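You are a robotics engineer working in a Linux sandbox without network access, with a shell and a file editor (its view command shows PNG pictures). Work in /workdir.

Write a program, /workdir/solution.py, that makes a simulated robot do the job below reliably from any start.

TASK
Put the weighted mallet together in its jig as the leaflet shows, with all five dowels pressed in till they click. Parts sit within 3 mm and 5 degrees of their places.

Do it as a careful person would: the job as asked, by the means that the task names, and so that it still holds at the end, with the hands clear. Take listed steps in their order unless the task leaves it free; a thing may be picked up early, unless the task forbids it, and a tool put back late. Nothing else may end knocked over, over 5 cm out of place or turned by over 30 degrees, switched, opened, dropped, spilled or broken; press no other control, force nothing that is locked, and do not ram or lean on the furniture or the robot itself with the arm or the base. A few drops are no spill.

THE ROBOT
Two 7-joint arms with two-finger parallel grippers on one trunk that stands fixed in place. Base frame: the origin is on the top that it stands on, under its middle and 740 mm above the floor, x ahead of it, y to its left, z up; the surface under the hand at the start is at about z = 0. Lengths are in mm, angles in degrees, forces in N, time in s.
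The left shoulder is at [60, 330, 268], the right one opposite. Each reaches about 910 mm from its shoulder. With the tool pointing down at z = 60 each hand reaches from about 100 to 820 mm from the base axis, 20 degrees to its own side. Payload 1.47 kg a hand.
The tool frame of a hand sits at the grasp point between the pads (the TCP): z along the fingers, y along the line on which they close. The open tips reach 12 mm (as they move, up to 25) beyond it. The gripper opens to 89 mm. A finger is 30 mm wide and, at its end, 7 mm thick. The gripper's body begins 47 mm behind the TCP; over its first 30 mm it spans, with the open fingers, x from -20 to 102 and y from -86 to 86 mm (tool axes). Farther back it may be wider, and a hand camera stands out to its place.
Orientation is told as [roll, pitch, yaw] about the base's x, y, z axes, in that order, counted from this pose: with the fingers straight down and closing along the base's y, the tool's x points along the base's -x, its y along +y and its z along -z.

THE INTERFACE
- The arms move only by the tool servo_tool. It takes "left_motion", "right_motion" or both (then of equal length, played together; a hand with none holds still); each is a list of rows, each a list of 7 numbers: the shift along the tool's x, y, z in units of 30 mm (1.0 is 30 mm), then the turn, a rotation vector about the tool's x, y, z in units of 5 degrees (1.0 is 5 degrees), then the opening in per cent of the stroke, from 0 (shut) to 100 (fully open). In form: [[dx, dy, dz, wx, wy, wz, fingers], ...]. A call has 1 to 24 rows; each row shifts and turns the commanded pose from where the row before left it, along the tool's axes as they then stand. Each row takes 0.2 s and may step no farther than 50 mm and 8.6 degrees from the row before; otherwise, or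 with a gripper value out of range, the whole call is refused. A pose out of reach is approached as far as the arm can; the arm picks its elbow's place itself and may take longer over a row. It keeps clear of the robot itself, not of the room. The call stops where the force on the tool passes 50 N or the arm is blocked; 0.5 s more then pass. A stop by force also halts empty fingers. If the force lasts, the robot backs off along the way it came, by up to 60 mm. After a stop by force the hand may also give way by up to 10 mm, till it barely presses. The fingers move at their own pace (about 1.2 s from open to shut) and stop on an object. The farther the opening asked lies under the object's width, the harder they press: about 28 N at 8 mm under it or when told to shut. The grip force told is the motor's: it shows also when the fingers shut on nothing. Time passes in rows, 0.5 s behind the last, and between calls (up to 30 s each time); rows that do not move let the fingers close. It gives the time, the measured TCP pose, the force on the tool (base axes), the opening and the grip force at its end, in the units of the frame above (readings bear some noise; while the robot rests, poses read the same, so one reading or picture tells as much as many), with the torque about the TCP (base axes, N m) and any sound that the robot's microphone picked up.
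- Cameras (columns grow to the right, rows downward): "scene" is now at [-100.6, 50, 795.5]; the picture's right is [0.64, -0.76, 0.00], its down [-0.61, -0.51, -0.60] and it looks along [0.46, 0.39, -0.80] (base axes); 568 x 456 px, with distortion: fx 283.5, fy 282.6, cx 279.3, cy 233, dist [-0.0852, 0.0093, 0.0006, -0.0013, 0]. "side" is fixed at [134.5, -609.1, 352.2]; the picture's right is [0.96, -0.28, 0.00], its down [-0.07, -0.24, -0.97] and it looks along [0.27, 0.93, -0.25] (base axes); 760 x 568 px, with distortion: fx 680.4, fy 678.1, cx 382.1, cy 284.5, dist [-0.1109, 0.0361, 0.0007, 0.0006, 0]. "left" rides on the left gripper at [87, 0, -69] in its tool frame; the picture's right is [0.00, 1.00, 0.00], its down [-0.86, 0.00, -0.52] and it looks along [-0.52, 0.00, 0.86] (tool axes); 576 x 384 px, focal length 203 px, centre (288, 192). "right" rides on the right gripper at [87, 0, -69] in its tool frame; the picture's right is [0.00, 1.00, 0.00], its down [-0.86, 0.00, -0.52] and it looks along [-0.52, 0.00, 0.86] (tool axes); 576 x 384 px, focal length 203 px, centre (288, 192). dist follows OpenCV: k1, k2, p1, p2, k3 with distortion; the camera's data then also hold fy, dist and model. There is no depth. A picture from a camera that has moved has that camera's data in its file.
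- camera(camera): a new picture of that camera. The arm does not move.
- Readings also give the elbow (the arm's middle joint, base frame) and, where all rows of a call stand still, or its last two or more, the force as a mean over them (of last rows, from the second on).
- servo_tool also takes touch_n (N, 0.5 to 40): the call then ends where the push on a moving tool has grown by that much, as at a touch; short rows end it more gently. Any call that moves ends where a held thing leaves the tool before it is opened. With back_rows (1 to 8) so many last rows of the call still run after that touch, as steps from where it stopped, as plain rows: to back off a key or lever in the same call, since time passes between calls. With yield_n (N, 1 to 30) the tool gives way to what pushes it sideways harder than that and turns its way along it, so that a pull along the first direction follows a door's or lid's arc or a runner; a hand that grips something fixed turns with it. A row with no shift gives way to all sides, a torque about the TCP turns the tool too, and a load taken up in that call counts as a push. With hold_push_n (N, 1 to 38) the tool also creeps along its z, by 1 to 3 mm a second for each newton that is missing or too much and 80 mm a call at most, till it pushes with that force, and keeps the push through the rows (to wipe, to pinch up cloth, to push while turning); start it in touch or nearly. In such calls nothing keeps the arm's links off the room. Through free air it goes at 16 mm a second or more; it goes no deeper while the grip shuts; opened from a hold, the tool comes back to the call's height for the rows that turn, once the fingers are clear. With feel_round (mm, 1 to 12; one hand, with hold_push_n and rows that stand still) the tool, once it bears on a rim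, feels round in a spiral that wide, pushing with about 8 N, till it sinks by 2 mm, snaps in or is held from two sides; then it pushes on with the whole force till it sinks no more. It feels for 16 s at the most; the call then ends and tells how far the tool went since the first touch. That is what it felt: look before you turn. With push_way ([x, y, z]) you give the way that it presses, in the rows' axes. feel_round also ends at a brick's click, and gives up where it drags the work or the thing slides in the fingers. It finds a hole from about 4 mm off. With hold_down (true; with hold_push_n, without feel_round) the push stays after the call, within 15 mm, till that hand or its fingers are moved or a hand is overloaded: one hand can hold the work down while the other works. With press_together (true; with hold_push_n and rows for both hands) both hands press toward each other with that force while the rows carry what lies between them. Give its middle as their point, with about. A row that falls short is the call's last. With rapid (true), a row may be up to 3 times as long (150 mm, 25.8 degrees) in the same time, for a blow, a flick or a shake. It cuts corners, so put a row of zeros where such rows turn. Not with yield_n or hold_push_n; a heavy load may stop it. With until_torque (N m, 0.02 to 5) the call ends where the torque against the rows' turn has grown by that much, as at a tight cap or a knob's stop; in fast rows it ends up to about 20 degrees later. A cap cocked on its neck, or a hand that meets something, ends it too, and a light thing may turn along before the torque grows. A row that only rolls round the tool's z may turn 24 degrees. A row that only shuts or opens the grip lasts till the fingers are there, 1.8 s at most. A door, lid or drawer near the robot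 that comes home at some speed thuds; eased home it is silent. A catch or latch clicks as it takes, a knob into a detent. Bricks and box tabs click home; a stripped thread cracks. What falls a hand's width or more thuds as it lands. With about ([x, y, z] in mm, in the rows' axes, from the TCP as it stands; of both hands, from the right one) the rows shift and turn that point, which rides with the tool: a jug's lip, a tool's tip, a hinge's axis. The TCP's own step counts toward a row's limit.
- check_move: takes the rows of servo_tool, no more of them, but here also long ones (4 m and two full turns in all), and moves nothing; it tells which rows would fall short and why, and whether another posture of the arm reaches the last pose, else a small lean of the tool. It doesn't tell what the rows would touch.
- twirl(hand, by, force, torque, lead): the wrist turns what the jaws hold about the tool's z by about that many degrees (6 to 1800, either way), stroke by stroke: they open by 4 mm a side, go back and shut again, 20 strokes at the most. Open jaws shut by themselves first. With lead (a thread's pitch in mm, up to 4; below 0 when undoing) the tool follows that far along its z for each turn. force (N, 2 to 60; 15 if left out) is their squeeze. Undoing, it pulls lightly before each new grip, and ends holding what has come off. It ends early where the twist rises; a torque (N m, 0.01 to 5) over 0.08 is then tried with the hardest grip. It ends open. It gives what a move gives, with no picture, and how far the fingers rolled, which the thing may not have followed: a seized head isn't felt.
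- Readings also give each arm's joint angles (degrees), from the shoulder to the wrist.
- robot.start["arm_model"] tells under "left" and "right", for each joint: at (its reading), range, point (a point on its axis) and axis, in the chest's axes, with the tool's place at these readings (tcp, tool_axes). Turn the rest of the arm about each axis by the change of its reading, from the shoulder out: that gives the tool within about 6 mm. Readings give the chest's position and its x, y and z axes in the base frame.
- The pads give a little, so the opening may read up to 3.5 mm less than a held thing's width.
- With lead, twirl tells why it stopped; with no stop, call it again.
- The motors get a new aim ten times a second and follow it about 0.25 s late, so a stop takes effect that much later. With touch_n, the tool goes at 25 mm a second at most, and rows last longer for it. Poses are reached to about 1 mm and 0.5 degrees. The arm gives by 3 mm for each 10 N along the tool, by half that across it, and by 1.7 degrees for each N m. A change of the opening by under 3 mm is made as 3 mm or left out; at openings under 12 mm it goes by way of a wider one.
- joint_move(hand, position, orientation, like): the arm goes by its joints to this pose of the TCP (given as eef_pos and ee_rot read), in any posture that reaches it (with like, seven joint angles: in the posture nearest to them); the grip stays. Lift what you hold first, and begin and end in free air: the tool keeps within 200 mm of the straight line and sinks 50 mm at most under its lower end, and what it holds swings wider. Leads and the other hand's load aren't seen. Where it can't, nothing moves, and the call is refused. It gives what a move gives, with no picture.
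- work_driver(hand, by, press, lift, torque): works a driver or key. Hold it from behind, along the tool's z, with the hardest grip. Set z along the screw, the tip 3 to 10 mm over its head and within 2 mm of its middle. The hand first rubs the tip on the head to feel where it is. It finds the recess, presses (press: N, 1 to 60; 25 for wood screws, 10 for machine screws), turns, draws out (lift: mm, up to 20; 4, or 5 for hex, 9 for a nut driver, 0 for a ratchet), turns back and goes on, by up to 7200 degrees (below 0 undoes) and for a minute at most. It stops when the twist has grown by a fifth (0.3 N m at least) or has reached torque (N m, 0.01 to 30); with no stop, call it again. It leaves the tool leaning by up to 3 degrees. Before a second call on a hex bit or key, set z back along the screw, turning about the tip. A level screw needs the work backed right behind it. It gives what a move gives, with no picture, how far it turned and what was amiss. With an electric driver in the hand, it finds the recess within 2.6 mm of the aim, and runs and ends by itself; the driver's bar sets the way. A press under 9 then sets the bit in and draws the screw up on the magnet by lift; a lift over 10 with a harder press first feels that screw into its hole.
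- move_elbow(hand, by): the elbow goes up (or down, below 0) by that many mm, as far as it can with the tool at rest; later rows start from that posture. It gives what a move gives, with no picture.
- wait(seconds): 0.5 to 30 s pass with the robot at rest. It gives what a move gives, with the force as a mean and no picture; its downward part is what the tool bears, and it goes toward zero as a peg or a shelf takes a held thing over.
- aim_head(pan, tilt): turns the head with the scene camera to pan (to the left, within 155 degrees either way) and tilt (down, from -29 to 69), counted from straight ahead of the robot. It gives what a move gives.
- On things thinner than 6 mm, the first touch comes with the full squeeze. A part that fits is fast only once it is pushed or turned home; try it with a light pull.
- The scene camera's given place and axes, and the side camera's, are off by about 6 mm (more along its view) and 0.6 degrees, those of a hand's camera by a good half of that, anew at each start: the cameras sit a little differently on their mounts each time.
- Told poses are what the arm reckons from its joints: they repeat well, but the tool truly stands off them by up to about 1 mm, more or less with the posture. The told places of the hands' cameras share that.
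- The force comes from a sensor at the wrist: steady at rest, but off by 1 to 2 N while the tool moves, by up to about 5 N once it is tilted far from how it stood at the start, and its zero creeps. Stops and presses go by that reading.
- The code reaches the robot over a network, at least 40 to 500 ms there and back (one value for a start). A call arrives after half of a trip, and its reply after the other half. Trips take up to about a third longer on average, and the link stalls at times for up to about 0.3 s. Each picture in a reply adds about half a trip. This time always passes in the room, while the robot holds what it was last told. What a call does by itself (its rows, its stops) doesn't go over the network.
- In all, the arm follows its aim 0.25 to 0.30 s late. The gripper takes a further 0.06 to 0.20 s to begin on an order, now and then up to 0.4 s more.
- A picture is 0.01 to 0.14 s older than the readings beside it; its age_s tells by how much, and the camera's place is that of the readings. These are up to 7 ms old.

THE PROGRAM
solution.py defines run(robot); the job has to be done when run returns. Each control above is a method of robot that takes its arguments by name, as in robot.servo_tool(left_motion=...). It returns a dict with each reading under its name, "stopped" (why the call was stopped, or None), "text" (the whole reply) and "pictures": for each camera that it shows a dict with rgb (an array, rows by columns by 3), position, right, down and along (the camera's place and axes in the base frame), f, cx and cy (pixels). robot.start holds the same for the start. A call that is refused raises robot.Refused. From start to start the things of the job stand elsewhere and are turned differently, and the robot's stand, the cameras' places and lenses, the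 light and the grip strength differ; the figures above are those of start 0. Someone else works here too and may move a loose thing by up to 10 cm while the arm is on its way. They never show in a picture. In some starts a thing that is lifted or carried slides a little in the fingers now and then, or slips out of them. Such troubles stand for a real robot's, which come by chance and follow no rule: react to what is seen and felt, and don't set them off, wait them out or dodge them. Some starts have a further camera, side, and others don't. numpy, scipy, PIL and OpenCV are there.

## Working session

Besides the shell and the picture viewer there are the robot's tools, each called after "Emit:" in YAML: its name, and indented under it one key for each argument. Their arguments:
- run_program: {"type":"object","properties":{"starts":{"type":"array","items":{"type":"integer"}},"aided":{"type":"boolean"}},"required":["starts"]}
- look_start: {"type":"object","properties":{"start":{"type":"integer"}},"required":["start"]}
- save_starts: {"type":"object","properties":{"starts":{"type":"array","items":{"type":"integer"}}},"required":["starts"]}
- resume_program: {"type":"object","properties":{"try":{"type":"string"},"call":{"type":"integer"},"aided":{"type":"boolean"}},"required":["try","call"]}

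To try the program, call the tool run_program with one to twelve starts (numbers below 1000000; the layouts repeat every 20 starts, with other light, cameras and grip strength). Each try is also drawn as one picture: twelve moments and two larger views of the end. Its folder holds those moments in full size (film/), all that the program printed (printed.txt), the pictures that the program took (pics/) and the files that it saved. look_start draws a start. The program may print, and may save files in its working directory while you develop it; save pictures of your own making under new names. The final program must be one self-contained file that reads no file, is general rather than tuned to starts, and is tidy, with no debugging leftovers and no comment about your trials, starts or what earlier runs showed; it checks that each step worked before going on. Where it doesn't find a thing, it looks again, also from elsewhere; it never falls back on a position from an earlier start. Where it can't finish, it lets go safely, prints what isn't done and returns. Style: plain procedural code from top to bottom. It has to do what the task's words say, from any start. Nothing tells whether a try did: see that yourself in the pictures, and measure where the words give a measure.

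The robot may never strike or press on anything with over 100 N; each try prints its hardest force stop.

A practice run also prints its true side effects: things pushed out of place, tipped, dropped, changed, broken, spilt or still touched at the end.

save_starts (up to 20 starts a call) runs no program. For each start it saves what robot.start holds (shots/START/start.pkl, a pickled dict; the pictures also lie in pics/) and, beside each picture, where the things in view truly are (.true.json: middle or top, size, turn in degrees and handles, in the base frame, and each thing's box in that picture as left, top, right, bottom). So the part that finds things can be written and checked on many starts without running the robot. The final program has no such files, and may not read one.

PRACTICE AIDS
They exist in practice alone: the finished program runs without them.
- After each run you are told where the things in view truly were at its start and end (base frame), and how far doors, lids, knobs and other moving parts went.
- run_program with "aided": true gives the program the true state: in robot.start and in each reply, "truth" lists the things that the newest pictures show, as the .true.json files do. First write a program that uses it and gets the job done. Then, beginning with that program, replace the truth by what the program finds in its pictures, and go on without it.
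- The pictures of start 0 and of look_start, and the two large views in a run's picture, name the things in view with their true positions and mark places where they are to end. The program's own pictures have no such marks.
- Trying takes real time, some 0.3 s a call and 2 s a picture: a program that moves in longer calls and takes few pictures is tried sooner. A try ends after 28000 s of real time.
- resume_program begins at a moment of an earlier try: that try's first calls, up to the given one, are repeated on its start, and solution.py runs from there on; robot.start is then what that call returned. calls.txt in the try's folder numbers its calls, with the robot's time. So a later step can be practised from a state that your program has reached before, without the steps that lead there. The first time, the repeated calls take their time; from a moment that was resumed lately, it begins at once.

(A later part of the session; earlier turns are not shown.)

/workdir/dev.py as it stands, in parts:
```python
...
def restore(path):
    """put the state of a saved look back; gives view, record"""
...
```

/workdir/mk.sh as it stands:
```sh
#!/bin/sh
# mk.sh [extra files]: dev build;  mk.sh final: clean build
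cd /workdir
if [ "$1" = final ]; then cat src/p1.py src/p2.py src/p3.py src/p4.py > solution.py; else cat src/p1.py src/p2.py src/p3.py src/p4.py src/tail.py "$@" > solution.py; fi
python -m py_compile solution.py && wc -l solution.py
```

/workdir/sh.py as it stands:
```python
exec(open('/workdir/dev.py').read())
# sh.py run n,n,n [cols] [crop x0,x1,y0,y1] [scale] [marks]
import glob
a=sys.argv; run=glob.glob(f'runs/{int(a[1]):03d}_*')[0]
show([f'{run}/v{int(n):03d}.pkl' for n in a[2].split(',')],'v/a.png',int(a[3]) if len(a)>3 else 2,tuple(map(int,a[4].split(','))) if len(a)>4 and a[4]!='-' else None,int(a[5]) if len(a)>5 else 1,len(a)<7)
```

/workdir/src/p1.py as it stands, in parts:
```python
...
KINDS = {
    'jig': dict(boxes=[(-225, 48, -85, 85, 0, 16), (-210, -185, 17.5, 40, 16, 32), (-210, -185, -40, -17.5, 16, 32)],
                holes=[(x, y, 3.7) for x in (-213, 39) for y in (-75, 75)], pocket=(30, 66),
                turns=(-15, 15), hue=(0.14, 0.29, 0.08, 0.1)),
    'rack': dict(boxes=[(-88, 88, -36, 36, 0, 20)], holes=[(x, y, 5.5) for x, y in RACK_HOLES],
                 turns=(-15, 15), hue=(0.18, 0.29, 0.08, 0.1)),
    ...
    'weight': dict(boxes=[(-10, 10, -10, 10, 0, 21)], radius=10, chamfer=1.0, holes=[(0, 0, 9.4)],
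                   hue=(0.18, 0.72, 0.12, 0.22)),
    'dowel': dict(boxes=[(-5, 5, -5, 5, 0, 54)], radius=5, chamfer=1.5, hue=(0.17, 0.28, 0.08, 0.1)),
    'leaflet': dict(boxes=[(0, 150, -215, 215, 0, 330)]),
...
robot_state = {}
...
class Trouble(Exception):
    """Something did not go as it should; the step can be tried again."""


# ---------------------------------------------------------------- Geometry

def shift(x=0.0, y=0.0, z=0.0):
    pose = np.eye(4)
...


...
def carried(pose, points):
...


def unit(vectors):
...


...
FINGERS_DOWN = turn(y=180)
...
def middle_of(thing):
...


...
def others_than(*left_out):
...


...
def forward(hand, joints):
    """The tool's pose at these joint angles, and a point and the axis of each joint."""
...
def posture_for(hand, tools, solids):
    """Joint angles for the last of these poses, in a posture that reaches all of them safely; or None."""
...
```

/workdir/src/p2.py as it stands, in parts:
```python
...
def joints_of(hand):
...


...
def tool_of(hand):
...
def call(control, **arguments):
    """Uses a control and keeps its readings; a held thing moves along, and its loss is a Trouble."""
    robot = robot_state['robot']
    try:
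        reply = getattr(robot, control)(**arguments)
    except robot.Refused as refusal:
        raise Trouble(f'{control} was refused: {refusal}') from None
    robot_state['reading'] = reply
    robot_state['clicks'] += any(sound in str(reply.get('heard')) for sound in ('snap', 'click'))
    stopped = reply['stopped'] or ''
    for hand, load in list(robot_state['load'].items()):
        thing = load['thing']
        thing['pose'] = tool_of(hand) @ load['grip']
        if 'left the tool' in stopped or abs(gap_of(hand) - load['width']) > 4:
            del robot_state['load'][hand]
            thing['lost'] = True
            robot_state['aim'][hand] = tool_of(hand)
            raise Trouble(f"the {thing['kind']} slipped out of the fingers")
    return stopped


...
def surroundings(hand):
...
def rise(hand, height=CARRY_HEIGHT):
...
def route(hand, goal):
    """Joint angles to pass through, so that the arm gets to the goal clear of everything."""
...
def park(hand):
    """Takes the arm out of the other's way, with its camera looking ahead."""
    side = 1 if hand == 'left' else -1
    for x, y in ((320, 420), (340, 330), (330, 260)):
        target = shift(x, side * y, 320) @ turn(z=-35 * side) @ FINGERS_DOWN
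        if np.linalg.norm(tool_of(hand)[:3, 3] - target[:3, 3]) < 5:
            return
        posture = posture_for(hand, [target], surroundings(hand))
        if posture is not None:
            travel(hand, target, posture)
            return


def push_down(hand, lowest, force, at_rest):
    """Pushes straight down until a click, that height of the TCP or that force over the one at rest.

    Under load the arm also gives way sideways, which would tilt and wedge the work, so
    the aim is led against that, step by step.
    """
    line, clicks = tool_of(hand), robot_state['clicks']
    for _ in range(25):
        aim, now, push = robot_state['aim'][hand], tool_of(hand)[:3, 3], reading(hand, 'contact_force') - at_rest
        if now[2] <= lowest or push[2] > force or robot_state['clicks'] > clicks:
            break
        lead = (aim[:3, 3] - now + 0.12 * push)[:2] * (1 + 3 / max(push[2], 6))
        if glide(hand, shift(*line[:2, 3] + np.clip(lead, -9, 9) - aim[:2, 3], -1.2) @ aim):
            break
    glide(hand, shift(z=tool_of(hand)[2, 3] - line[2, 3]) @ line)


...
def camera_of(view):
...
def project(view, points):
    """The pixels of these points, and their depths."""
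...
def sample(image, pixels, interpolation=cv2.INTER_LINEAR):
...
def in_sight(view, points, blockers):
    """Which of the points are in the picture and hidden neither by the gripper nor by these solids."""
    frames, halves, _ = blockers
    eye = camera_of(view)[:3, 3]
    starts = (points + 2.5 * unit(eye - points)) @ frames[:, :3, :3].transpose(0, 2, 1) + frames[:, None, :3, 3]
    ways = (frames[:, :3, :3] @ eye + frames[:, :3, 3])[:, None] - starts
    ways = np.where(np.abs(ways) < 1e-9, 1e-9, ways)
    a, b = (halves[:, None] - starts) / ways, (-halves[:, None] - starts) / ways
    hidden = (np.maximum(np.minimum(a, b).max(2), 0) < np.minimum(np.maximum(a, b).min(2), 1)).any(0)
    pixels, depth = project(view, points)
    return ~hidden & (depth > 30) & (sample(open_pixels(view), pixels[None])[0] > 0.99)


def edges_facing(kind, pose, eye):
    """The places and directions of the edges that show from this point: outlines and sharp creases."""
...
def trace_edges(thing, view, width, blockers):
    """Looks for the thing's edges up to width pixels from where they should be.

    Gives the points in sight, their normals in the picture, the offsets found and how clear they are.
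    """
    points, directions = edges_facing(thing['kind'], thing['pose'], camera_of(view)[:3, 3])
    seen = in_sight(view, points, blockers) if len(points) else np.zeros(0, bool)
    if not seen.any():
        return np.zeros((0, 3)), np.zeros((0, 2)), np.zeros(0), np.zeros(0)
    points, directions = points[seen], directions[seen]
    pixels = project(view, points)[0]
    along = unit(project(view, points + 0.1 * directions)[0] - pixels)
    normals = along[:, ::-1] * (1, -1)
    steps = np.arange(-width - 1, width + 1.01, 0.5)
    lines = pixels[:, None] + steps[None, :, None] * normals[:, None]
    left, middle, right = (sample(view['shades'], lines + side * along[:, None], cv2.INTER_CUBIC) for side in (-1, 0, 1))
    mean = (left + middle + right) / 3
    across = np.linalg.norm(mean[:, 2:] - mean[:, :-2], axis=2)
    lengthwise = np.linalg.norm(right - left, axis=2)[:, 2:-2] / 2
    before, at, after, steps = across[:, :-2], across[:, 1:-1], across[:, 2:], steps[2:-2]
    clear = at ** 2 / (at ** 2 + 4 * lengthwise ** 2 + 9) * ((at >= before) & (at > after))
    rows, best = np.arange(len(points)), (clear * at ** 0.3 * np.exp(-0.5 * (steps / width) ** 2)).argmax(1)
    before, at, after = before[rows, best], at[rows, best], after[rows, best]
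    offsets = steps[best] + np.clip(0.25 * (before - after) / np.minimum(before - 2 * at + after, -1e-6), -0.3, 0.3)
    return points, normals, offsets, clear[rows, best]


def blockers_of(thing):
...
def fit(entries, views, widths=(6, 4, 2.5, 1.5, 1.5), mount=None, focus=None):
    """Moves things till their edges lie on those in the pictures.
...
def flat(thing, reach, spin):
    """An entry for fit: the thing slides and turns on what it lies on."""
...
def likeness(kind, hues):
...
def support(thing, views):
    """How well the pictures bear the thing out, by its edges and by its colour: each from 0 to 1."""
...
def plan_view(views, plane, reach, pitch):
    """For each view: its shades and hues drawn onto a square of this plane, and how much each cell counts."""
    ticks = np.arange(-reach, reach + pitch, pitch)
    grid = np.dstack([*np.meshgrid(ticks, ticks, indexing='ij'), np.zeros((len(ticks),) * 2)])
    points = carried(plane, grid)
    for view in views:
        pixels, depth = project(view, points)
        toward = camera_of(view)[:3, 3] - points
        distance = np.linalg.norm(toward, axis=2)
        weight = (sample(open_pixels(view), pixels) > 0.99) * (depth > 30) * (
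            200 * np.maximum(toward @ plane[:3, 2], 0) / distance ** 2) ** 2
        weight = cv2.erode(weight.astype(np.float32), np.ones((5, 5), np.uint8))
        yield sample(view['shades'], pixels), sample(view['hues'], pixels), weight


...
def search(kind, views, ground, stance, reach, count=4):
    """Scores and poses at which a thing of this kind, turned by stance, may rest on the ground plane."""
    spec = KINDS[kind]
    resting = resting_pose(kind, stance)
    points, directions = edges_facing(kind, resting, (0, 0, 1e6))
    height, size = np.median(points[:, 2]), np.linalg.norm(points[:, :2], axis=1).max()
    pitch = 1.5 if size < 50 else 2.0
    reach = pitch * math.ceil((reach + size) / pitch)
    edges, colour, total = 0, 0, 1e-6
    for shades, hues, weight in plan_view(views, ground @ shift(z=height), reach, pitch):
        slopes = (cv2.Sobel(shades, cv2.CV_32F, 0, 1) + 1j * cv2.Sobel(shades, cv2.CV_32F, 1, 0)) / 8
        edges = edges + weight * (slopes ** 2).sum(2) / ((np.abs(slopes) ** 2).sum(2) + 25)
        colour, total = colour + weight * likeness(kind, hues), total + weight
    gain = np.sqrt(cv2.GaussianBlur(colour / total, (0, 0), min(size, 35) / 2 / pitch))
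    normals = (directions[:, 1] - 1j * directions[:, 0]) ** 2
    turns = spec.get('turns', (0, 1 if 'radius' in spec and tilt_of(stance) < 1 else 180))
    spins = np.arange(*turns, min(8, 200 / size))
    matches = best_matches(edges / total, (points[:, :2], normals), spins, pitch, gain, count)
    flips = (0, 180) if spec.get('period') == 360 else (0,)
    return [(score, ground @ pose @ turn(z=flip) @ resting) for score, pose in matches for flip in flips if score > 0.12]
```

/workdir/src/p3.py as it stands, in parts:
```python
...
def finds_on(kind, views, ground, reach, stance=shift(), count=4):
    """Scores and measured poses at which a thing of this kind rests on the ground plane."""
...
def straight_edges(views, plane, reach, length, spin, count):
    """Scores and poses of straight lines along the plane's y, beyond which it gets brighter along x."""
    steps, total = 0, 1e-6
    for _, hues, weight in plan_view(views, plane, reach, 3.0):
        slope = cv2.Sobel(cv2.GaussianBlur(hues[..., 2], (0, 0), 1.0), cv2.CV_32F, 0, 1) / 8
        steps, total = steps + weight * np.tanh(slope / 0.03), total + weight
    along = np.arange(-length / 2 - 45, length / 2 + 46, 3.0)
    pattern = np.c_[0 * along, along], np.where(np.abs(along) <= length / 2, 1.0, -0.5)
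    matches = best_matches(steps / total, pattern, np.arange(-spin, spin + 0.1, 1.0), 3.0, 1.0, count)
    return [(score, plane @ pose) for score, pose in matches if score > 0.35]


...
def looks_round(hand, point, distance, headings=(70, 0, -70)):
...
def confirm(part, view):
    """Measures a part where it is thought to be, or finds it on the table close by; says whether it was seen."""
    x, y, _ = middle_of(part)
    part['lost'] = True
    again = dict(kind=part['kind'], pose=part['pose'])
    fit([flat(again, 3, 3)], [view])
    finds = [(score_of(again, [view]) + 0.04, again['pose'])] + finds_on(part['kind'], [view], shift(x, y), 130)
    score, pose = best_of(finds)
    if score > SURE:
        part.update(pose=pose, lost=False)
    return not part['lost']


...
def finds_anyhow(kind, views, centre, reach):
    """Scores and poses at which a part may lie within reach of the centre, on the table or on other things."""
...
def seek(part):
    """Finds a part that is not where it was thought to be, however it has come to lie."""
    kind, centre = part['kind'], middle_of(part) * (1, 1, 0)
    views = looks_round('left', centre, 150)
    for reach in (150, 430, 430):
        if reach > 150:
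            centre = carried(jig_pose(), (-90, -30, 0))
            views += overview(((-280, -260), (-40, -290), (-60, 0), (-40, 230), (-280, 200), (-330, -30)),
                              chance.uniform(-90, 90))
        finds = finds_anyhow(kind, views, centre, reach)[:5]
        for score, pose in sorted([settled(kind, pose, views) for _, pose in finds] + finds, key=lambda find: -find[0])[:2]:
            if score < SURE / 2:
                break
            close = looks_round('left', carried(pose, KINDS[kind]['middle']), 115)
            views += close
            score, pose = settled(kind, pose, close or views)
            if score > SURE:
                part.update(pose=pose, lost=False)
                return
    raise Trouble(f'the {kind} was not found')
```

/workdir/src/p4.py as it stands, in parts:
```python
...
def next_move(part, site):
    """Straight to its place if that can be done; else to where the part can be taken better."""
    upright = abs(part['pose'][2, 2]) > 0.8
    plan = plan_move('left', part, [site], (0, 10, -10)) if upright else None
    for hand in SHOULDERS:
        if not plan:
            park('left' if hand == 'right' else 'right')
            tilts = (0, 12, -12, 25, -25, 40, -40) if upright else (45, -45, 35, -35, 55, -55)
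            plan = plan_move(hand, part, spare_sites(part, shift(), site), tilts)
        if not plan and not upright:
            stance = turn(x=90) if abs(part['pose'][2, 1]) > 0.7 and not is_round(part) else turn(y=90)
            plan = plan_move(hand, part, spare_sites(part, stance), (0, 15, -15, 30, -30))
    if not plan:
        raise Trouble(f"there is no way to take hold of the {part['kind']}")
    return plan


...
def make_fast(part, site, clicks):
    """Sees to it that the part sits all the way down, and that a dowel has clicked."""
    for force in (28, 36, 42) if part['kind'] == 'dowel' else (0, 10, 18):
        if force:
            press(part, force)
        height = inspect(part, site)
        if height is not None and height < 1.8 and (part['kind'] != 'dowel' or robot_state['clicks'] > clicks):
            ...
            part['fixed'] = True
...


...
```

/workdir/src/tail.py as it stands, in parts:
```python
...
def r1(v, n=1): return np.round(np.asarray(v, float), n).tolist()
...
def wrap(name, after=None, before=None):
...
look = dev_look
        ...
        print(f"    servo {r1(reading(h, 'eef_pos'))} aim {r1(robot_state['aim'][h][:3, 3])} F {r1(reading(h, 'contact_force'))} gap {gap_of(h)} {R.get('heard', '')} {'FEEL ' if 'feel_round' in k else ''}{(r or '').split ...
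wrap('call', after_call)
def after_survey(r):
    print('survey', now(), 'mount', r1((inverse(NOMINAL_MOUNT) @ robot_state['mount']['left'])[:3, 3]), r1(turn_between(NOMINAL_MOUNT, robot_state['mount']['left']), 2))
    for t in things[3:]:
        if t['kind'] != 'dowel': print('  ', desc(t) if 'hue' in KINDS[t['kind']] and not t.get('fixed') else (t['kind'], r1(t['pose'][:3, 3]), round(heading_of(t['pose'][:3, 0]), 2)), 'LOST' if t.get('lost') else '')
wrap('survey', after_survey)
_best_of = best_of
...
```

View /workdir/v/a.png

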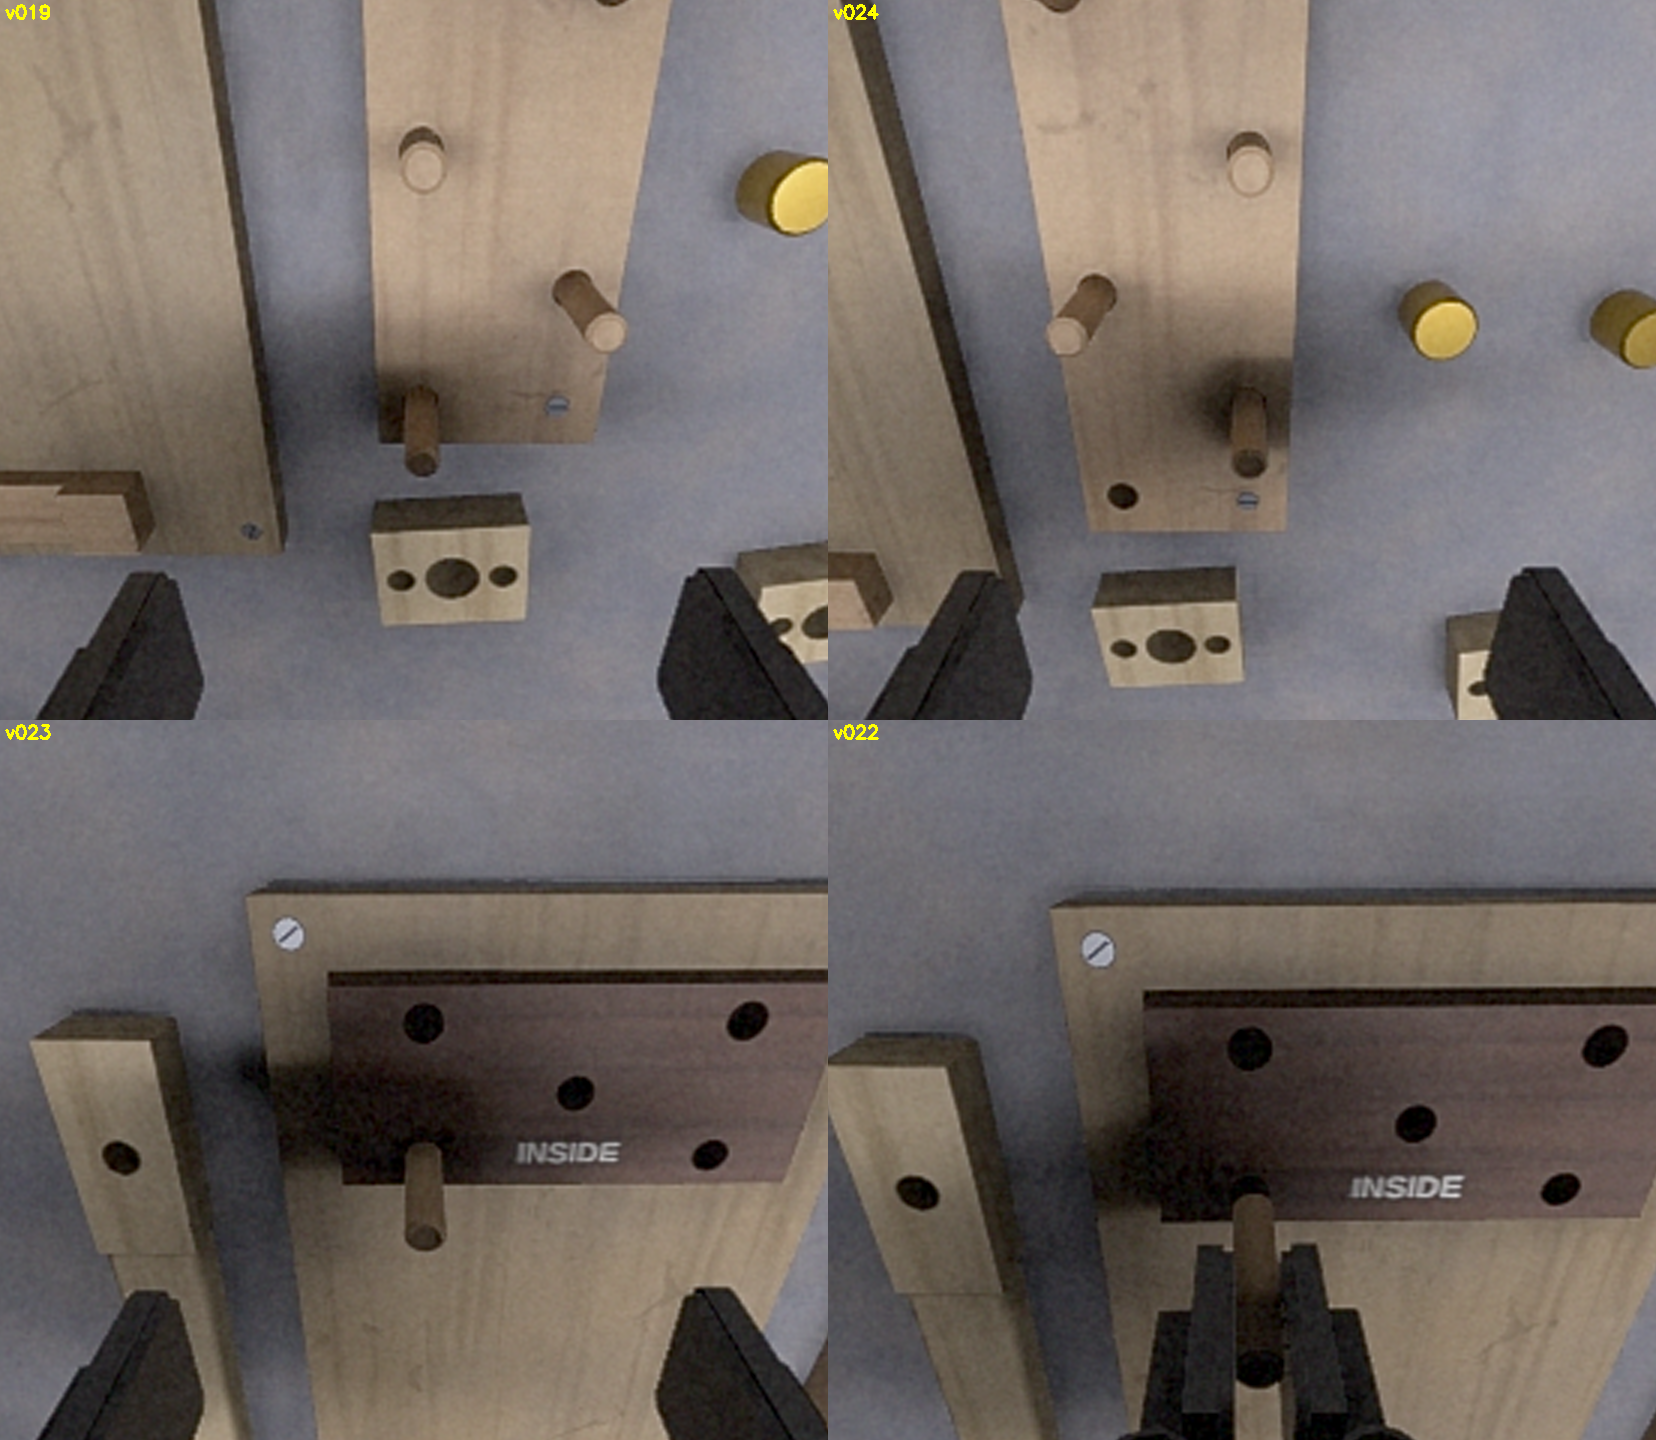

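```bash
cd /workdir; cat > t4.py <<'E'
exec(open('/workdir/dev.py').read())
for n in (19,24,23):
    v,d=restore(f'runs/006_start1/v{n:03d}.pkl')
    for t in others_than():
        if 'hue' in KINDS[t['kind']]:
            t0=t['pose']; fit([flat(t,2,2)],[v]); e,c=support(t,[v])
            if e==0: continue
            pts,_,off,cl=trace_edges(t,v,2,blockers_of(t)); m=middle_of(t)
            inner=np.vstack([pts+unit(m-pts)*k for k in (3,6)]); h=sample(v['hues'],project(v,inner)[0][None])[0]
            print(n,t['kind'],np.round(m,1),'edges %.2f colour %.2f'%(e,c),len(pts),'clear %.2f off %.2f'%(cl.mean(),np.median(abs(off))),'hue',np.round(np.median(h,0),2),np.round(h.std(0),2))
E
python t4.py
```

```text
19 jig [375.3 150.8  16. ] edges 0.79 colour 0.79 241 clear 0.85 off 0.18 hue [0.15 0.3  4.32] [0.05 0.07 0.45]
19 rack [380.2  -9.8  10. ] edges 0.85 colour 0.89 81 clear 0.90 off 0.09 hue [0.17 0.28 4.79] [0.04 0.05 0.59]
19 dowel [307.9  11.7  31. ] edges 0.71 colour 0.27 26 clear 0.83 off 0.17 hue [0.3  0.43 3.6 ] [0.06 0.11 0.18]
19 dowel [344.7 -31.8  31. ] edges 0.65 colour 0.45 27 clear 0.84 off 0.36 hue [0.27 0.39 4.13] [0.06 0.09 0.38]
19 dowel [381.5  12.6  31. ] edges 0.53 colour 0.75 29 clear 0.74 off 0.41 hue [0.2  0.32 4.62] [0.03 0.04 0.29]
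19 dowel [416.5 -31.7  31. ] edges 0.70 colour 0.46 27 clear 0.87 off 0.12 hue [0.28 0.41 4.14] [0.06 0.08 0.4 ]
19 handle [349.1 278.8  11. ] edges 0.55 colour 0.77 53 clear 0.90 off 0.74 hue [0.1  0.24 3.78] [0.03 0.07 0.65]
19 block [ 210.1 -154.3   11. ] edges 0.86 colour 0.82 84 clear 0.93 off 0.18 hue [0.12 0.31 4.65] [0.03 0.06 0.52]
19 block [233.1  -0.9  11. ] edges 0.89 colour 0.73 108 clear 0.95 off 0.15 hue [0.13 0.31 4.32] [0.04 0.07 0.61]
19 weight [369.4 -91.2  10.5] edges 0.72 colour 0.69 48 clear 0.97 off 0.55 hue [0.19 0.88 4.93] [0.03 0.13 0.44]
19 weight [ 366.6 -155.5   10.5] edges 0.77 colour 0.49 50 clear 0.94 off 0.31 hue [0.23 0.96 4.25] [0.02 0.1  0.24]
24 jig [375.4 150.9  16. ] edges 0.78 colour 0.76 249 clear 0.87 off 0.27 hue [0.15 0.3  4.5 ] [0.06 0.06 0.58]
24 rack [379.8  -9.7  10. ] edges 0.86 colour 0.89 104 clear 0.90 off 0.10 hue [0.18 0.28 4.48] [0.03 0.04 0.57]
24 dowel [344.2 -32.1  31. ] edges 0.68 colour 0.20 26 clear 0.79 off 0.12 hue [0.29 0.42 3.64] [0.03 0.05 0.21]
24 dowel [380.2  11.9  31. ] edges 0.64 colour 0.41 26 clear 0.81 off 0.20 hue [0.29 0.41 4.05] [0.06 0.08 0.33]
24 dowel [417.2 -31.7  31. ] edges 0.52 colour 0.81 29 clear 0.77 off 0.37 hue [0.2  0.32 4.74] [0.03 0.03 0.24]
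24 dowel [451.8  12.5  31. ] edges 0.64 colour 0.56 27 clear 0.87 off 0.29 hue [0.24 0.35 4.24] [0.04 0.05 0.38]
24 marked cheek [464.  151.5  17. ] edges 0.82 colour 0.80 26 clear 0.97 off 0.17 hue [0.25 0.18 4.34] [0.06 0.04 0.59]
24 handle [348.6 278.5  11. ] edges 0.59 colour 0.70 43 clear 0.89 off 0.53 hue [0.09 0.22 3.64] [0.03 0.07 0.67]
24 block [ 210.  -154.1   11. ] edges 0.77 colour 0.88 41 clear 0.88 off 0.22 hue [0.11 0.28 4.37] [0.02 0.05 0.48]
24 block [232.8  -0.9  11. ] edges 0.89 colour 0.72 94 clear 0.96 off 0.15 hue [0.13 0.31 4.4 ] [0.04 0.08 0.58]
24 weight [368.9 -90.8  10.5] edges 0.67 colour 0.63 48 clear 0.94 off 0.59 hue [0.2  0.92 4.76] [0.02 0.16 0.41]
24 weight [ 366.1 -155.2   10.5] edges 0.80 colour 0.55 48 clear 0.95 off 0.31 hue [0.23 0.94 4.39] [0.02 0.11 0.29]
23 jig [376.5 149.7  16. ] edges 0.74 colour 0.71 260 clear 0.82 off 0.25 hue [0.15 0.28 4.49] [0.06 0.08 0.53]
23 rack [381.  -10.3  10. ] edges 0.83 colour 0.83 137 clear 0.96 off 0.17 hue [0.18 0.3  4.79] [0.04 0.06 0.56]
23 dowel [345.7 -31.7  31. ] edges 0.78 colour 0.55 22 clear 0.91 off 0.14 hue [0.22 0.3  4.25] [0.05 0.09 0.27]
23 dowel [381.  12.  31.] edges 0.78 colour 0.31 26 clear 0.88 off 0.10 hue [0.28 0.41 4.15] [0.05 0.07 0.3 ]
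23 dowel [417.3 -31.6  31. ] edges 0.74 colour 0.20 20 clear 0.87 off 0.06 hue [0.3  0.46 4.05] [0.05 0.08 0.24]
23 dowel [452.9  12.3  31. ] edges 0.75 colour 0.41 26 clear 0.86 off 0.12 hue [0.26 0.4  4.1 ] [0.04 0.05 0.3 ]
23 marked cheek [464.7 150.4  17. ] edges 0.80 colour 0.64 142 clear 0.85 off 0.17 hue [0.21 0.15 3.53] [0.07 0.08 0.77]
23 red cheek [409.2 412.3   9. ] edges 0.89 colour 0.75 156 clear 0.94 off 0.18 hue [0.74 0.23 3.8 ] [0.1  0.05 0.5 ]
23 handle [348.  281.2  11. ] edges 0.66 colour 0.79 161 clear 0.75 off 0.27 hue [0.11 0.27 4.01] [0.04 0.06 0.51]
23 block [ 212.3 -153.    11. ] edges 0.83 colour 0.83 106 clear 0.93 off 0.29 hue [0.12 0.3  4.82] [0.02 0.06 0.41]
23 weight [370.7 -91.1  10.5] edges 0.71 colour 0.50 37 clear 0.86 off 0.28 hue [0.23 0.98 3.89] [0.03 0.13 0.21]
```

```bash
cd /workdir; python - <<'E'
def sub(path,*pairs):
    p=open(path).read()
    for a,b in pairs:
        assert p.count(a)==1,(p.count(a),a)
        p=p.replace(a,b)
    open(path,'w').write(p)
import inspect
open('ed.py','w').write("""def sub(path,*pairs):
    p=open('/workdir/src/'+path).read()
    for a,b in pairs:
        assert p.count(a)==1,(p.count(a),a)
        p=p.replace(a,b)
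    open('/workdir/src/'+path,'w').write(p)
def redef(path,name,text):
    import re
    p=open('/workdir/src/'+path).read()
    m=re.search(r'^def '+name+r'\\(.*?(?=^\\S|\\Z)',p,re.S|re.M); assert m,name
    m=re.compile(r'^def '+name+r'\\(.*?\\n(?=^\\S|\\Z)',re.S|re.M).search(p)
    p=p[:m.start()]+(text.strip('\\n')+'\\n\\n\\n' if text.strip() else '')+p[m.end():]
    open('/workdir/src/'+path,'w').write(p.rstrip('\\n')+'\\n')
""")
from ed import sub,redef
sub('p1.py',("chamfer=1.5, hue=(0.17, 0.28, 0.08, 0.1)","chamfer=1.5, hue=(0.24, 0.36, 0.09, 0.11)"),("hue=(0.18, 0.72, 0.12, 0.22)","hue=(0.19, 0.8, 0.12, 0.26)"))
redef('p2.py','support','''
def with_known_edges(views):
    """The views, each with a mask of the edges that the known things account for."""
    marked = []
    for view in views:
        mask = np.zeros(view['shades'].shape[:2], np.uint8)
        for thing in others_than():
            if 'edges' in KINDS[thing['kind']]:
                points, directions = edges_facing(thing['kind'], thing['pose'], camera_of(view)[:3, 3])
                seen = in_sight(view, points, blockers_of(thing))
                ends = project(view, np.stack([points - 2.5 * directions, points + 2.5 * directions], 1)[seen])[0]
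                cv2.polylines(mask, list(np.round(ends).astype(np.int32)), False, 1, 4)
        marked.append(dict(view, known=mask.astype(np.float32)))
    return marked


def support(thing, views):
    """How well the pictures bear the thing out, by its edges and by its colour: each from 0 to 1."""
    blockers, middle = blockers_of(thing), middle_of(thing)
    edges, colours = np.array([0.0, 1e-9]), np.array([0.0, 1e-9])
    for view in views:
        weight = (200 / np.linalg.norm(camera_of(view)[:3, 3] - middle)) ** 3
        points, _, offsets, clear = trace_edges(thing, view, 2, blockers)
        if len(points):
            new = 1 - sample(view['known'], project(view, points)[0][None])[0] if 'known' in view else np.ones(len(points))
            edges += weight * np.array([(new * clear * np.exp(-0.5 * (offsets / 0.9) ** 2)).sum(), (0.4 + 0.6 * new).sum() + 3])
            inner = np.vstack([points + unit(middle - points) * depth for depth in (3, 6)])
            alike = likeness(thing['kind'], sample(view['hues'], project(view, inner)[0][None])[0])
            colours += weight * np.array([alike.sum(), len(alike)])
    return edges[0] / edges[1], colours[0] / colours[1]
''')
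sub('p2.py',("""        yield sample(view['shades'], pixels), sample(view['hues'], pixels), weight""",
"""        new = 1 - sample(view['known'], pixels) if 'known' in view else 1
        yield sample(view['shades'], pixels), sample(view['hues'], pixels), weight, new"""),
("its shades and hues drawn onto a square of this plane, and how much each cell counts.","its shades and hues on a square of this plane, how much each cell counts and which are new."),
("for shades, hues, weight in plan_view","for shades, hues, weight, new in plan_view"),
("edges = edges + weight * (slopes","edges = edges + weight * new * (slopes"),
("""    frames, halves, _ = blockers
""","""    if not len(points):
        return np.zeros(0, bool)
    frames, halves, _ = blockers
"""),
("seen = in_sight(view, points, blockers) if len(points) else np.zeros(0, bool)","seen = in_sight(view, points, blockers)"))
redef('p2.py','travel','''
def swing(hand, joints, tool, halvings=2):
    """One move by the joints; if the robot sees no way for it, it is made in two halves."""
    angles = Rotation.from_matrix((tool @ FINGERS_DOWN)[:3, :3]).as_euler('xyz', degrees=True)
    try:
        stopped = call('joint_move', hand=hand, position=tool[:3, 3].tolist(), orientation=angles.tolist(),
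                       like=joints.tolist())
    except Refusal:
        if not halvings:
            raise
        halfway = (joints_of(hand) + joints) / 2
        swing(hand, halfway, forward(hand, halfway)[0], halvings - 1)
        swing(hand, joints, tool, halvings - 1)
        return
    robot_state['aim'][hand] = tool_of(hand) if stopped else tool
    if stopped:
        raise Trouble(f'the arm was stopped on its way: {stopped}')


def travel(hand, target, posture=None):
    """Takes the tool to a pose in free air."""
    rise(hand)
    if posture is None:
        posture = posture_for(hand, [target], surroundings(hand))
    if posture is None:
        raise Trouble('a place is out of reach')
    for joints in route(hand, posture)[:-1]:
        swing(hand, joints, forward(hand, joints)[0])
    swing(hand, posture, target)
''')
sub('p2.py',("raise Trouble(f'{control} was refused","raise Refusal(f'{control} was refused"))
sub('p1.py',('''the step can be tried again."""
''','''the step can be tried again."""


class Refusal(Trouble):
    """The robot would not do what it was asked; nothing has moved."""
'''))
sub('p3.py',("for _, hues, weight in plan_view","for _, hues, weight, _ in plan_view"),
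("finds_on(part['kind'], [view], shift(x, y), 130)","finds_on(part['kind'], with_known_edges([view]), shift(x, y), 130)"),
("""        finds = finds_anyhow(kind, views, centre, reach)[:5]
""","""        views = with_known_edges(views)
        finds = finds_anyhow(kind, views, centre, reach)[:5]
"""),
("close = looks_round('left', carried(pose, KINDS[kind]['middle']), 115)","close = with_known_edges(looks_round('left', carried(pose, KINDS[kind]['middle']), 115))"),
("""            if posture is not None:
                travel(hand, tool, posture)
                return [look(hand)]
""","""            if posture is not None:
                try:
                    travel(hand, tool, posture)
                except Refusal:
                    continue
                return [look(hand)]
"""))
sub('p4.py',("""    if not plan:
        raise Trouble(f"there is no way""","""    if not plan:
        part.update(lost=True, failed=[])
        raise Trouble(f"there is no way"""),
("for force in (28, 36, 42) if part['kind'] == 'dowel' else (0, 10, 18):\n        if force:\n","for force in (28, 36, 42) if part['kind'] == 'dowel' else (0, 10, 18):\n        force = min(force, 12) if part['kind'] == 'dowel' and robot_state['clicks'] > clicks and force < 30 else force\n        if force:\n"))
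sub('p2.py',("- aim[:2, 3], -1.2) @ aim)","- aim[:2, 3], -1.5) @ aim)"))
sub('tail.py',("wrap('call', after_call)","""wrap('call', after_call)
_call = call
def call(control, **k):
    try: return _call(control, **k)
    except Refusal as e:
        print('    REFUSED', e, r1(joints_of(k.get('hand', 'left')), 0), '->', r1(k.get('like', 0), 0), r1(k.get('position', 0), 0)); raise"""))
E
./mk.sh; python sh.py 6 16,17,8,18 2 - 1
```

```text
1544 solution.py
```

Emit:
run_program:
  starts: [1,0]
  aided: true

```text
start 1: the program ran to its end; ended at 1381 s after 955 calls; force stops 0; side effects: none; picture: runs/007_start1/film.png
truly, at the start (base frame, mm): marked cheek middle [256.0, 422.0, 9.0], turned -132.0 degrees; mallet handle middle [348.0, 282.0, 11.0], turned -91.0 degrees; red cheek middle [411.0, 411.0, 9.0], turned -54.0 degrees; core block middle [209.0, -153.0, 11.0], turned -171.0 degrees; brass weight middle [369.0, -91.0, 11.0], turned 90.0 degrees; core block middle [233.0, 0.0, 11.0], turned 3.0 degrees; brass weight middle [366.0, -155.0, 11.0], turned 89.0 degrees; dowel middle [308.0, 12.0, 31.0], turned -90.0 degrees; dowel middle [344.0, -32.0, 31.0], turned -90.0 degrees; dowel middle [380.0, 12.0, 31.0], turned -90.0 degrees; dowel middle [416.0, -32.0, 31.0], turned -90.0 degrees; dowel middle [452.0, 12.0, 31.0], turned -90.0 degrees; vice screw middle [376.0, -251.0, 18.0], turned -89.0 degrees; leaflet middle [669.0, 73.0, 133.0], turned -87.0 degrees; vice screw middle [376.0, -321.0, 18.0], turned -91.0 degrees; vice screw middle [376.0, -386.0, 18.0], turned -88.0 degrees
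truly, at the end (base frame, mm): marked cheek middle [465.0, 150.0, 17.0], turned -90.0 degrees; mallet handle middle [348.0, 282.0, 11.0], turned -91.0 degrees; red cheek middle [411.0, 411.0, 9.0], turned -54.0 degrees; core block middle [209.0, -153.0, 11.0], turned -171.0 degrees; brass weight middle [369.0, -91.0, 11.0], turned 90.0 degrees; core block middle [233.0, 0.0, 11.0], turned 3.0 degrees; brass weight middle [366.0, -155.0, 11.0], turned 89.0 degrees; dowel middle [308.0, 12.0, 31.0], turned -90.0 degrees; dowel middle [344.0, -32.0, 31.0], turned -90.0 degrees; dowel middle [380.0, 12.0, 31.0], turned -90.0 degrees; dowel middle [416.0, -32.0, 31.0], turned -90.0 degrees; dowel middle [452.0, 12.0, 31.0], turned -90.0 degrees; leaflet middle [669.0, 73.0, 133.0], turned -87.0 degrees; vice screw middle [376.0, -386.0, 18.0], turned -88.0 degrees; vice screw middle [376.0, -321.0, 18.0], turned -91.0 degrees; vice screw middle [376.0, -251.0, 18.0], turned -89.0 degrees
]
  settled 0.00 (12 views) marked cheek [464.5, 150.3, 17.5] yaw 0.6 tilt 0.1 | err [-0.5, 0.3, 0.5] dyaw 0.6 ttilt 0
  settled 0.00 (12 views) marked cheek [464.5, 150.3, 17.5] yaw -179.4 tilt 0.1 | err [-0.5, 0.3, 0.5] dyaw 0.6 ttilt 0
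    jm left [354.0, -102.0, 334.0] like [27.0, -12.0, 13.0, 130.0, -105.0, -17.0, 17.0] got [23.0, -12.0, 17.0, 129.0, -104.0, -18.0, 17.0] 
    jm left [466.0, 153.0, 140.0] like [24.0, 2.0, 0.0, 131.0, -0.0, 48.0, 94.0] got [16.0, 2.0, 8.0, 131.0, -0.0, 47.0, 94.0] 
    look 258 look_at [1326s]
    jm left [466.0, 153.0, 140.0] like [24.0, 2.0, 0.0, 131.0, -0.0, 48.0, 24.0] got [14.0, 2.0, 9.0, 130.0, -0.0, 48.0, 24.0] 
    look 259 look_at [1329s]
    jm left [466.0, 153.0, 140.0] like [24.0, 2.0, 0.0, 131.0, -0.0, 48.0, -46.0] got [13.0, 2.0, 10.0, 130.0, -1.0, 48.0, -46.0] 
    look 260 look_at [1333s]
  settled 0.00 (3 views) marked cheek [464.6, 150.2, 17.5] yaw 0.6 tilt 0.1 | err [-0.4, 0.2, 0.5] dyaw 0.6 ttilt 0
    jm left [186.0, -111.0, 240.0] like [74.0, -2.0, 0.0, 118.0, -0.0, 65.0, 57.0] got [64.0, -2.0, 10.0, 118.0, 0.0, 65.0, 57.0] 
    look 261 look_at [1337s]
    look 262 look_at [1341s]
    look 263 look_at [1345s]
    look 264 look_at [1348s]
    look 265 look_at [1351s]
    jm left [135.0, 119.0, 240.0] like [37.0, -21.0, 25.0, 134.0, -170.0, -66.0, -141.0] got [36.0, -21.0, 25.0, 134.0, -170.0, -66.0, -141.0] 
    look 266 look_at [1358s]
  settled 0.00 (21 views) marked cheek [464.6, 150.4, 17.5] yaw 0.6 tilt 0.1 | err [-0.4, 0.4, 0.5] dyaw 0.6 ttilt 0
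  settled 0.00 (21 views) marked cheek [464.6, 150.4, 17.5] yaw -179.4 tilt 0.1 | err [-0.4, 0.4, 0.5] dyaw 0.6 ttilt 0
    jm left [466.0, 152.0, 140.0] like [24.0, 2.0, 0.0, 130.0, -0.0, 48.0, 94.0] got [11.0, 2.0, 13.0, 130.0, -0.0, 48.0, 94.0] 
    look 267 look_at [1372s]
    jm left [466.0, 152.0, 140.0] like [24.0, 2.0, 0.0, 130.0, -0.0, 48.0, 24.0] got [10.0, 2.0, 14.0, 130.0, -0.0, 48.0, 24.0] 
    look 268 look_at [1376s]
    jm left [466.0, 152.0, 140.0] like [24.0, 2.0, 0.0, 130.0, -0.0, 48.0, -46.0] got [9.0, 2.0, 15.0, 130.0, -1.0, 48.0, -46.0] 
    look 269 look_at [1380s]
  settled 0.00 (3 views) marked cheek [464.4, 150.2, 17.4] yaw 0.6 tilt 0.1 | err [-0.6, 0.2, 0.4] dyaw 0.6 ttilt 0
Trying again, as the marked cheek was not found.
Giving up, as the marked cheek could not be put in its place. Not in place: marked cheek, dowel, dowel, dowel, dowel, dowel, handle, block, block, weight, weight, red cheek
END [1382s] real 650 looks 269

start 0: the program ran to its end; ended at 1835 s after 1000 calls; force stops 0; side effects: none; picture: runs/007_start0/film.png
truly, at the start (base frame, mm): marked cheek middle [168.0, 526.0, 9.0], turned 22.0 degrees; mallet handle middle [319.0, 396.0, 11.0], turned -91.0 degrees; red cheek middle [543.0, 465.0, 9.0], turned -174.0 degrees; core block middle [228.0, 48.0, 11.0], turned -129.0 degrees; brass weight middle [168.0, 139.0, 11.0], turned -4.0 degrees; core block middle [334.0, -29.0, 11.0], turned 80.0 degrees; brass weight middle [517.0, 70.0, 11.0], turned 36.0 degrees; dowel middle [308.0, 112.0, 31.0], turned -90.0 degrees; dowel middle [344.0, 68.0, 31.0], turned -90.0 degrees; dowel middle [380.0, 112.0, 31.0], turned -90.0 degrees; dowel middle [416.0, 68.0, 31.0], turned -90.0 degrees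; dowel middle [452.0, 112.0, 31.0], turned -90.0 degrees; leaflet middle [669.0, 187.0, 133.0], turned -92.0 degrees; vice screw middle [376.0, -151.0, 18.0], turned -89.0 degrees; vice screw middle [376.0, -221.0, 18.0], turned -91.0 degrees; vice screw middle [376.0, -286.0, 18.0], turned -88.0 degrees
truly, at the end (base frame, mm): marked cheek middle [466.0, 249.0, 17.0], turned 90.0 degrees; mallet handle middle [371.0, 250.0, 37.0], turned -90.0 degrees; red cheek middle [543.0, 465.0, 9.0], turned -174.0 degrees; core block middle [465.0, 291.0, 37.0], turned -90.0 degrees; brass weight middle [466.0, 291.0, 37.0], turned -8.0 degrees; core block middle [466.0, 208.0, 37.0], turned 90.0 degrees; brass weight middle [517.0, 70.0, 11.0], turned 36.0 degrees; dowel middle [445.0, 290.0, 39.0], turned -89.0 degrees; dowel middle [446.0, 208.0, 39.0], turned -78.0 degrees; dowel middle [466.0, 249.0, 38.0], turned -78.0 degrees; dowel middle [485.0, 291.0, 39.0], turned -75.0 degrees; dowel middle [485.0, 208.0, 39.0], turned -81.0 degrees; vice screw middle [376.0, -286.0, 18.0], turned -88.0 degrees; vice screw middle [376.0, -221.0, 18.0], turned -91.0 degrees; padauk socket knob middle [365.0, -632.0, 17.0], turned -68.0 degrees; vice screw middle [376.0, -151.0, 18.0], turned -89.0 degrees
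2 | err [-66.6, -203.6, -4.2] ttilt 0
  settled 0.12 (9 views) weight [450.2, -206.2, 10.2] yaw 1.5 tilt 14.0 | err [-66.8, -276.2, -0.8] ttilt 0
  settled 0.11 (9 views) weight [450.5, -132.7, 7.8] yaw 0.6 tilt 6.0 | err [-66.5, -202.7, -3.2] ttilt 0
  settled 0.12 (9 views) weight [449.4, -203.0, 7.6] yaw -86.9 tilt 111.8 | err [-67.6, -273.0, -3.4] ttilt 0
  settled 0.05 (9 views) weight [451.7, -164.9, 19.5] yaw -177.8 tilt 105.2 | err [-65.3, -234.9, 8.5] ttilt 0
    look 211 look_at [1804s]
    look 212 look_at [1809s]
    look 213 look_at [1814s]
    look 214 look_at [1818s]
    look 215 look_at [1823s]
    REFUSED joint_move was refused: it found no way there; nothing moved [-43.0, -68.0, -0.0, 161.0, -0.0, 87.0, -34.0] -> [14.0, -86.0, 20.0, 162.0, 21.0, 103.0, 31.0] [134.0, 220.0, 240.0]
    REFUSED joint_move was refused: it found no way there; nothing moved [-14.0, -77.0, 10.0, 161.0, 10.0, 95.0, -1.0] -> [14.0, -86.0, 20.0, 162.0, 21.0, 103.0, 31.0] [134.0, 220.0, 240.0]
    REFUSED joint_move was refused: it found no way there; nothing moved [1.0, -81.0, 15.0, 162.0, 15.0, 99.0, 16.0] -> [14.0, -86.0, 20.0, 162.0, 21.0, 103.0, 31.0] [134.0, 220.0, 240.0]
    REFUSED joint_move was refused: it found no way there; nothing moved [1.0, -81.0, 15.0, 162.0, 15.0, 99.0, 16.0] -> [14.0, -86.0, 20.0, 162.0, 20.0, 103.0, 61.0] [134.0, 220.0, 240.0]
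    REFUSED joint_move was refused: it found no way there; nothing moved [7.0, -84.0, 18.0, 162.0, 18.0, 101.0, 38.0] -> [14.0, -86.0, 20.0, 162.0, 20.0, 103.0, 61.0] [134.0, 220.0, 240.0]
    REFUSED joint_move was refused: it found no way there; nothing moved [7.0, -84.0, 18.0, 162.0, 18.0, 101.0, 38.0] -> [11.0, -85.0, 19.0, 162.0, 19.0, 102.0, 49.0] [147.0, 228.0, 242.0]
    look 216 look_at [1834s]
  settled 0.00 (15 views) weight [450.1, -133.5, 6.4] yaw -91.5 tilt 118.0 | err [-66.9, -203.5, -4.6] ttilt 0
  settled 0.00 (15 views) weight [448.1, -208.2, -0.2] yaw 6.5 tilt 55.8 | err [-68.9, -278.2, -11.2] ttilt 0
  settled 0.00 (15 views) weight [449.3, -134.1, 5.5] yaw -3.2 tilt 34.9 | err [-67.7, -204.1, -5.5] ttilt 0
  settled 0.06 (15 views) weight [449.7, -217.5, 7.2] yaw 174.7 tilt 80.1 | err [-67.3, -287.5, -3.8] ttilt 0
  settled 0.07 (15 views) weight [449.2, -167.8, 7.7] yaw 2.3 tilt 11.8 | err [-67.8, -237.8, -3.3] ttilt 0
Trying again, as the weight was not found.
Giving up, as the weight could not be put in its place. Not in place: weight, weight, red cheek
END [1834s] real 965 looks 216
```

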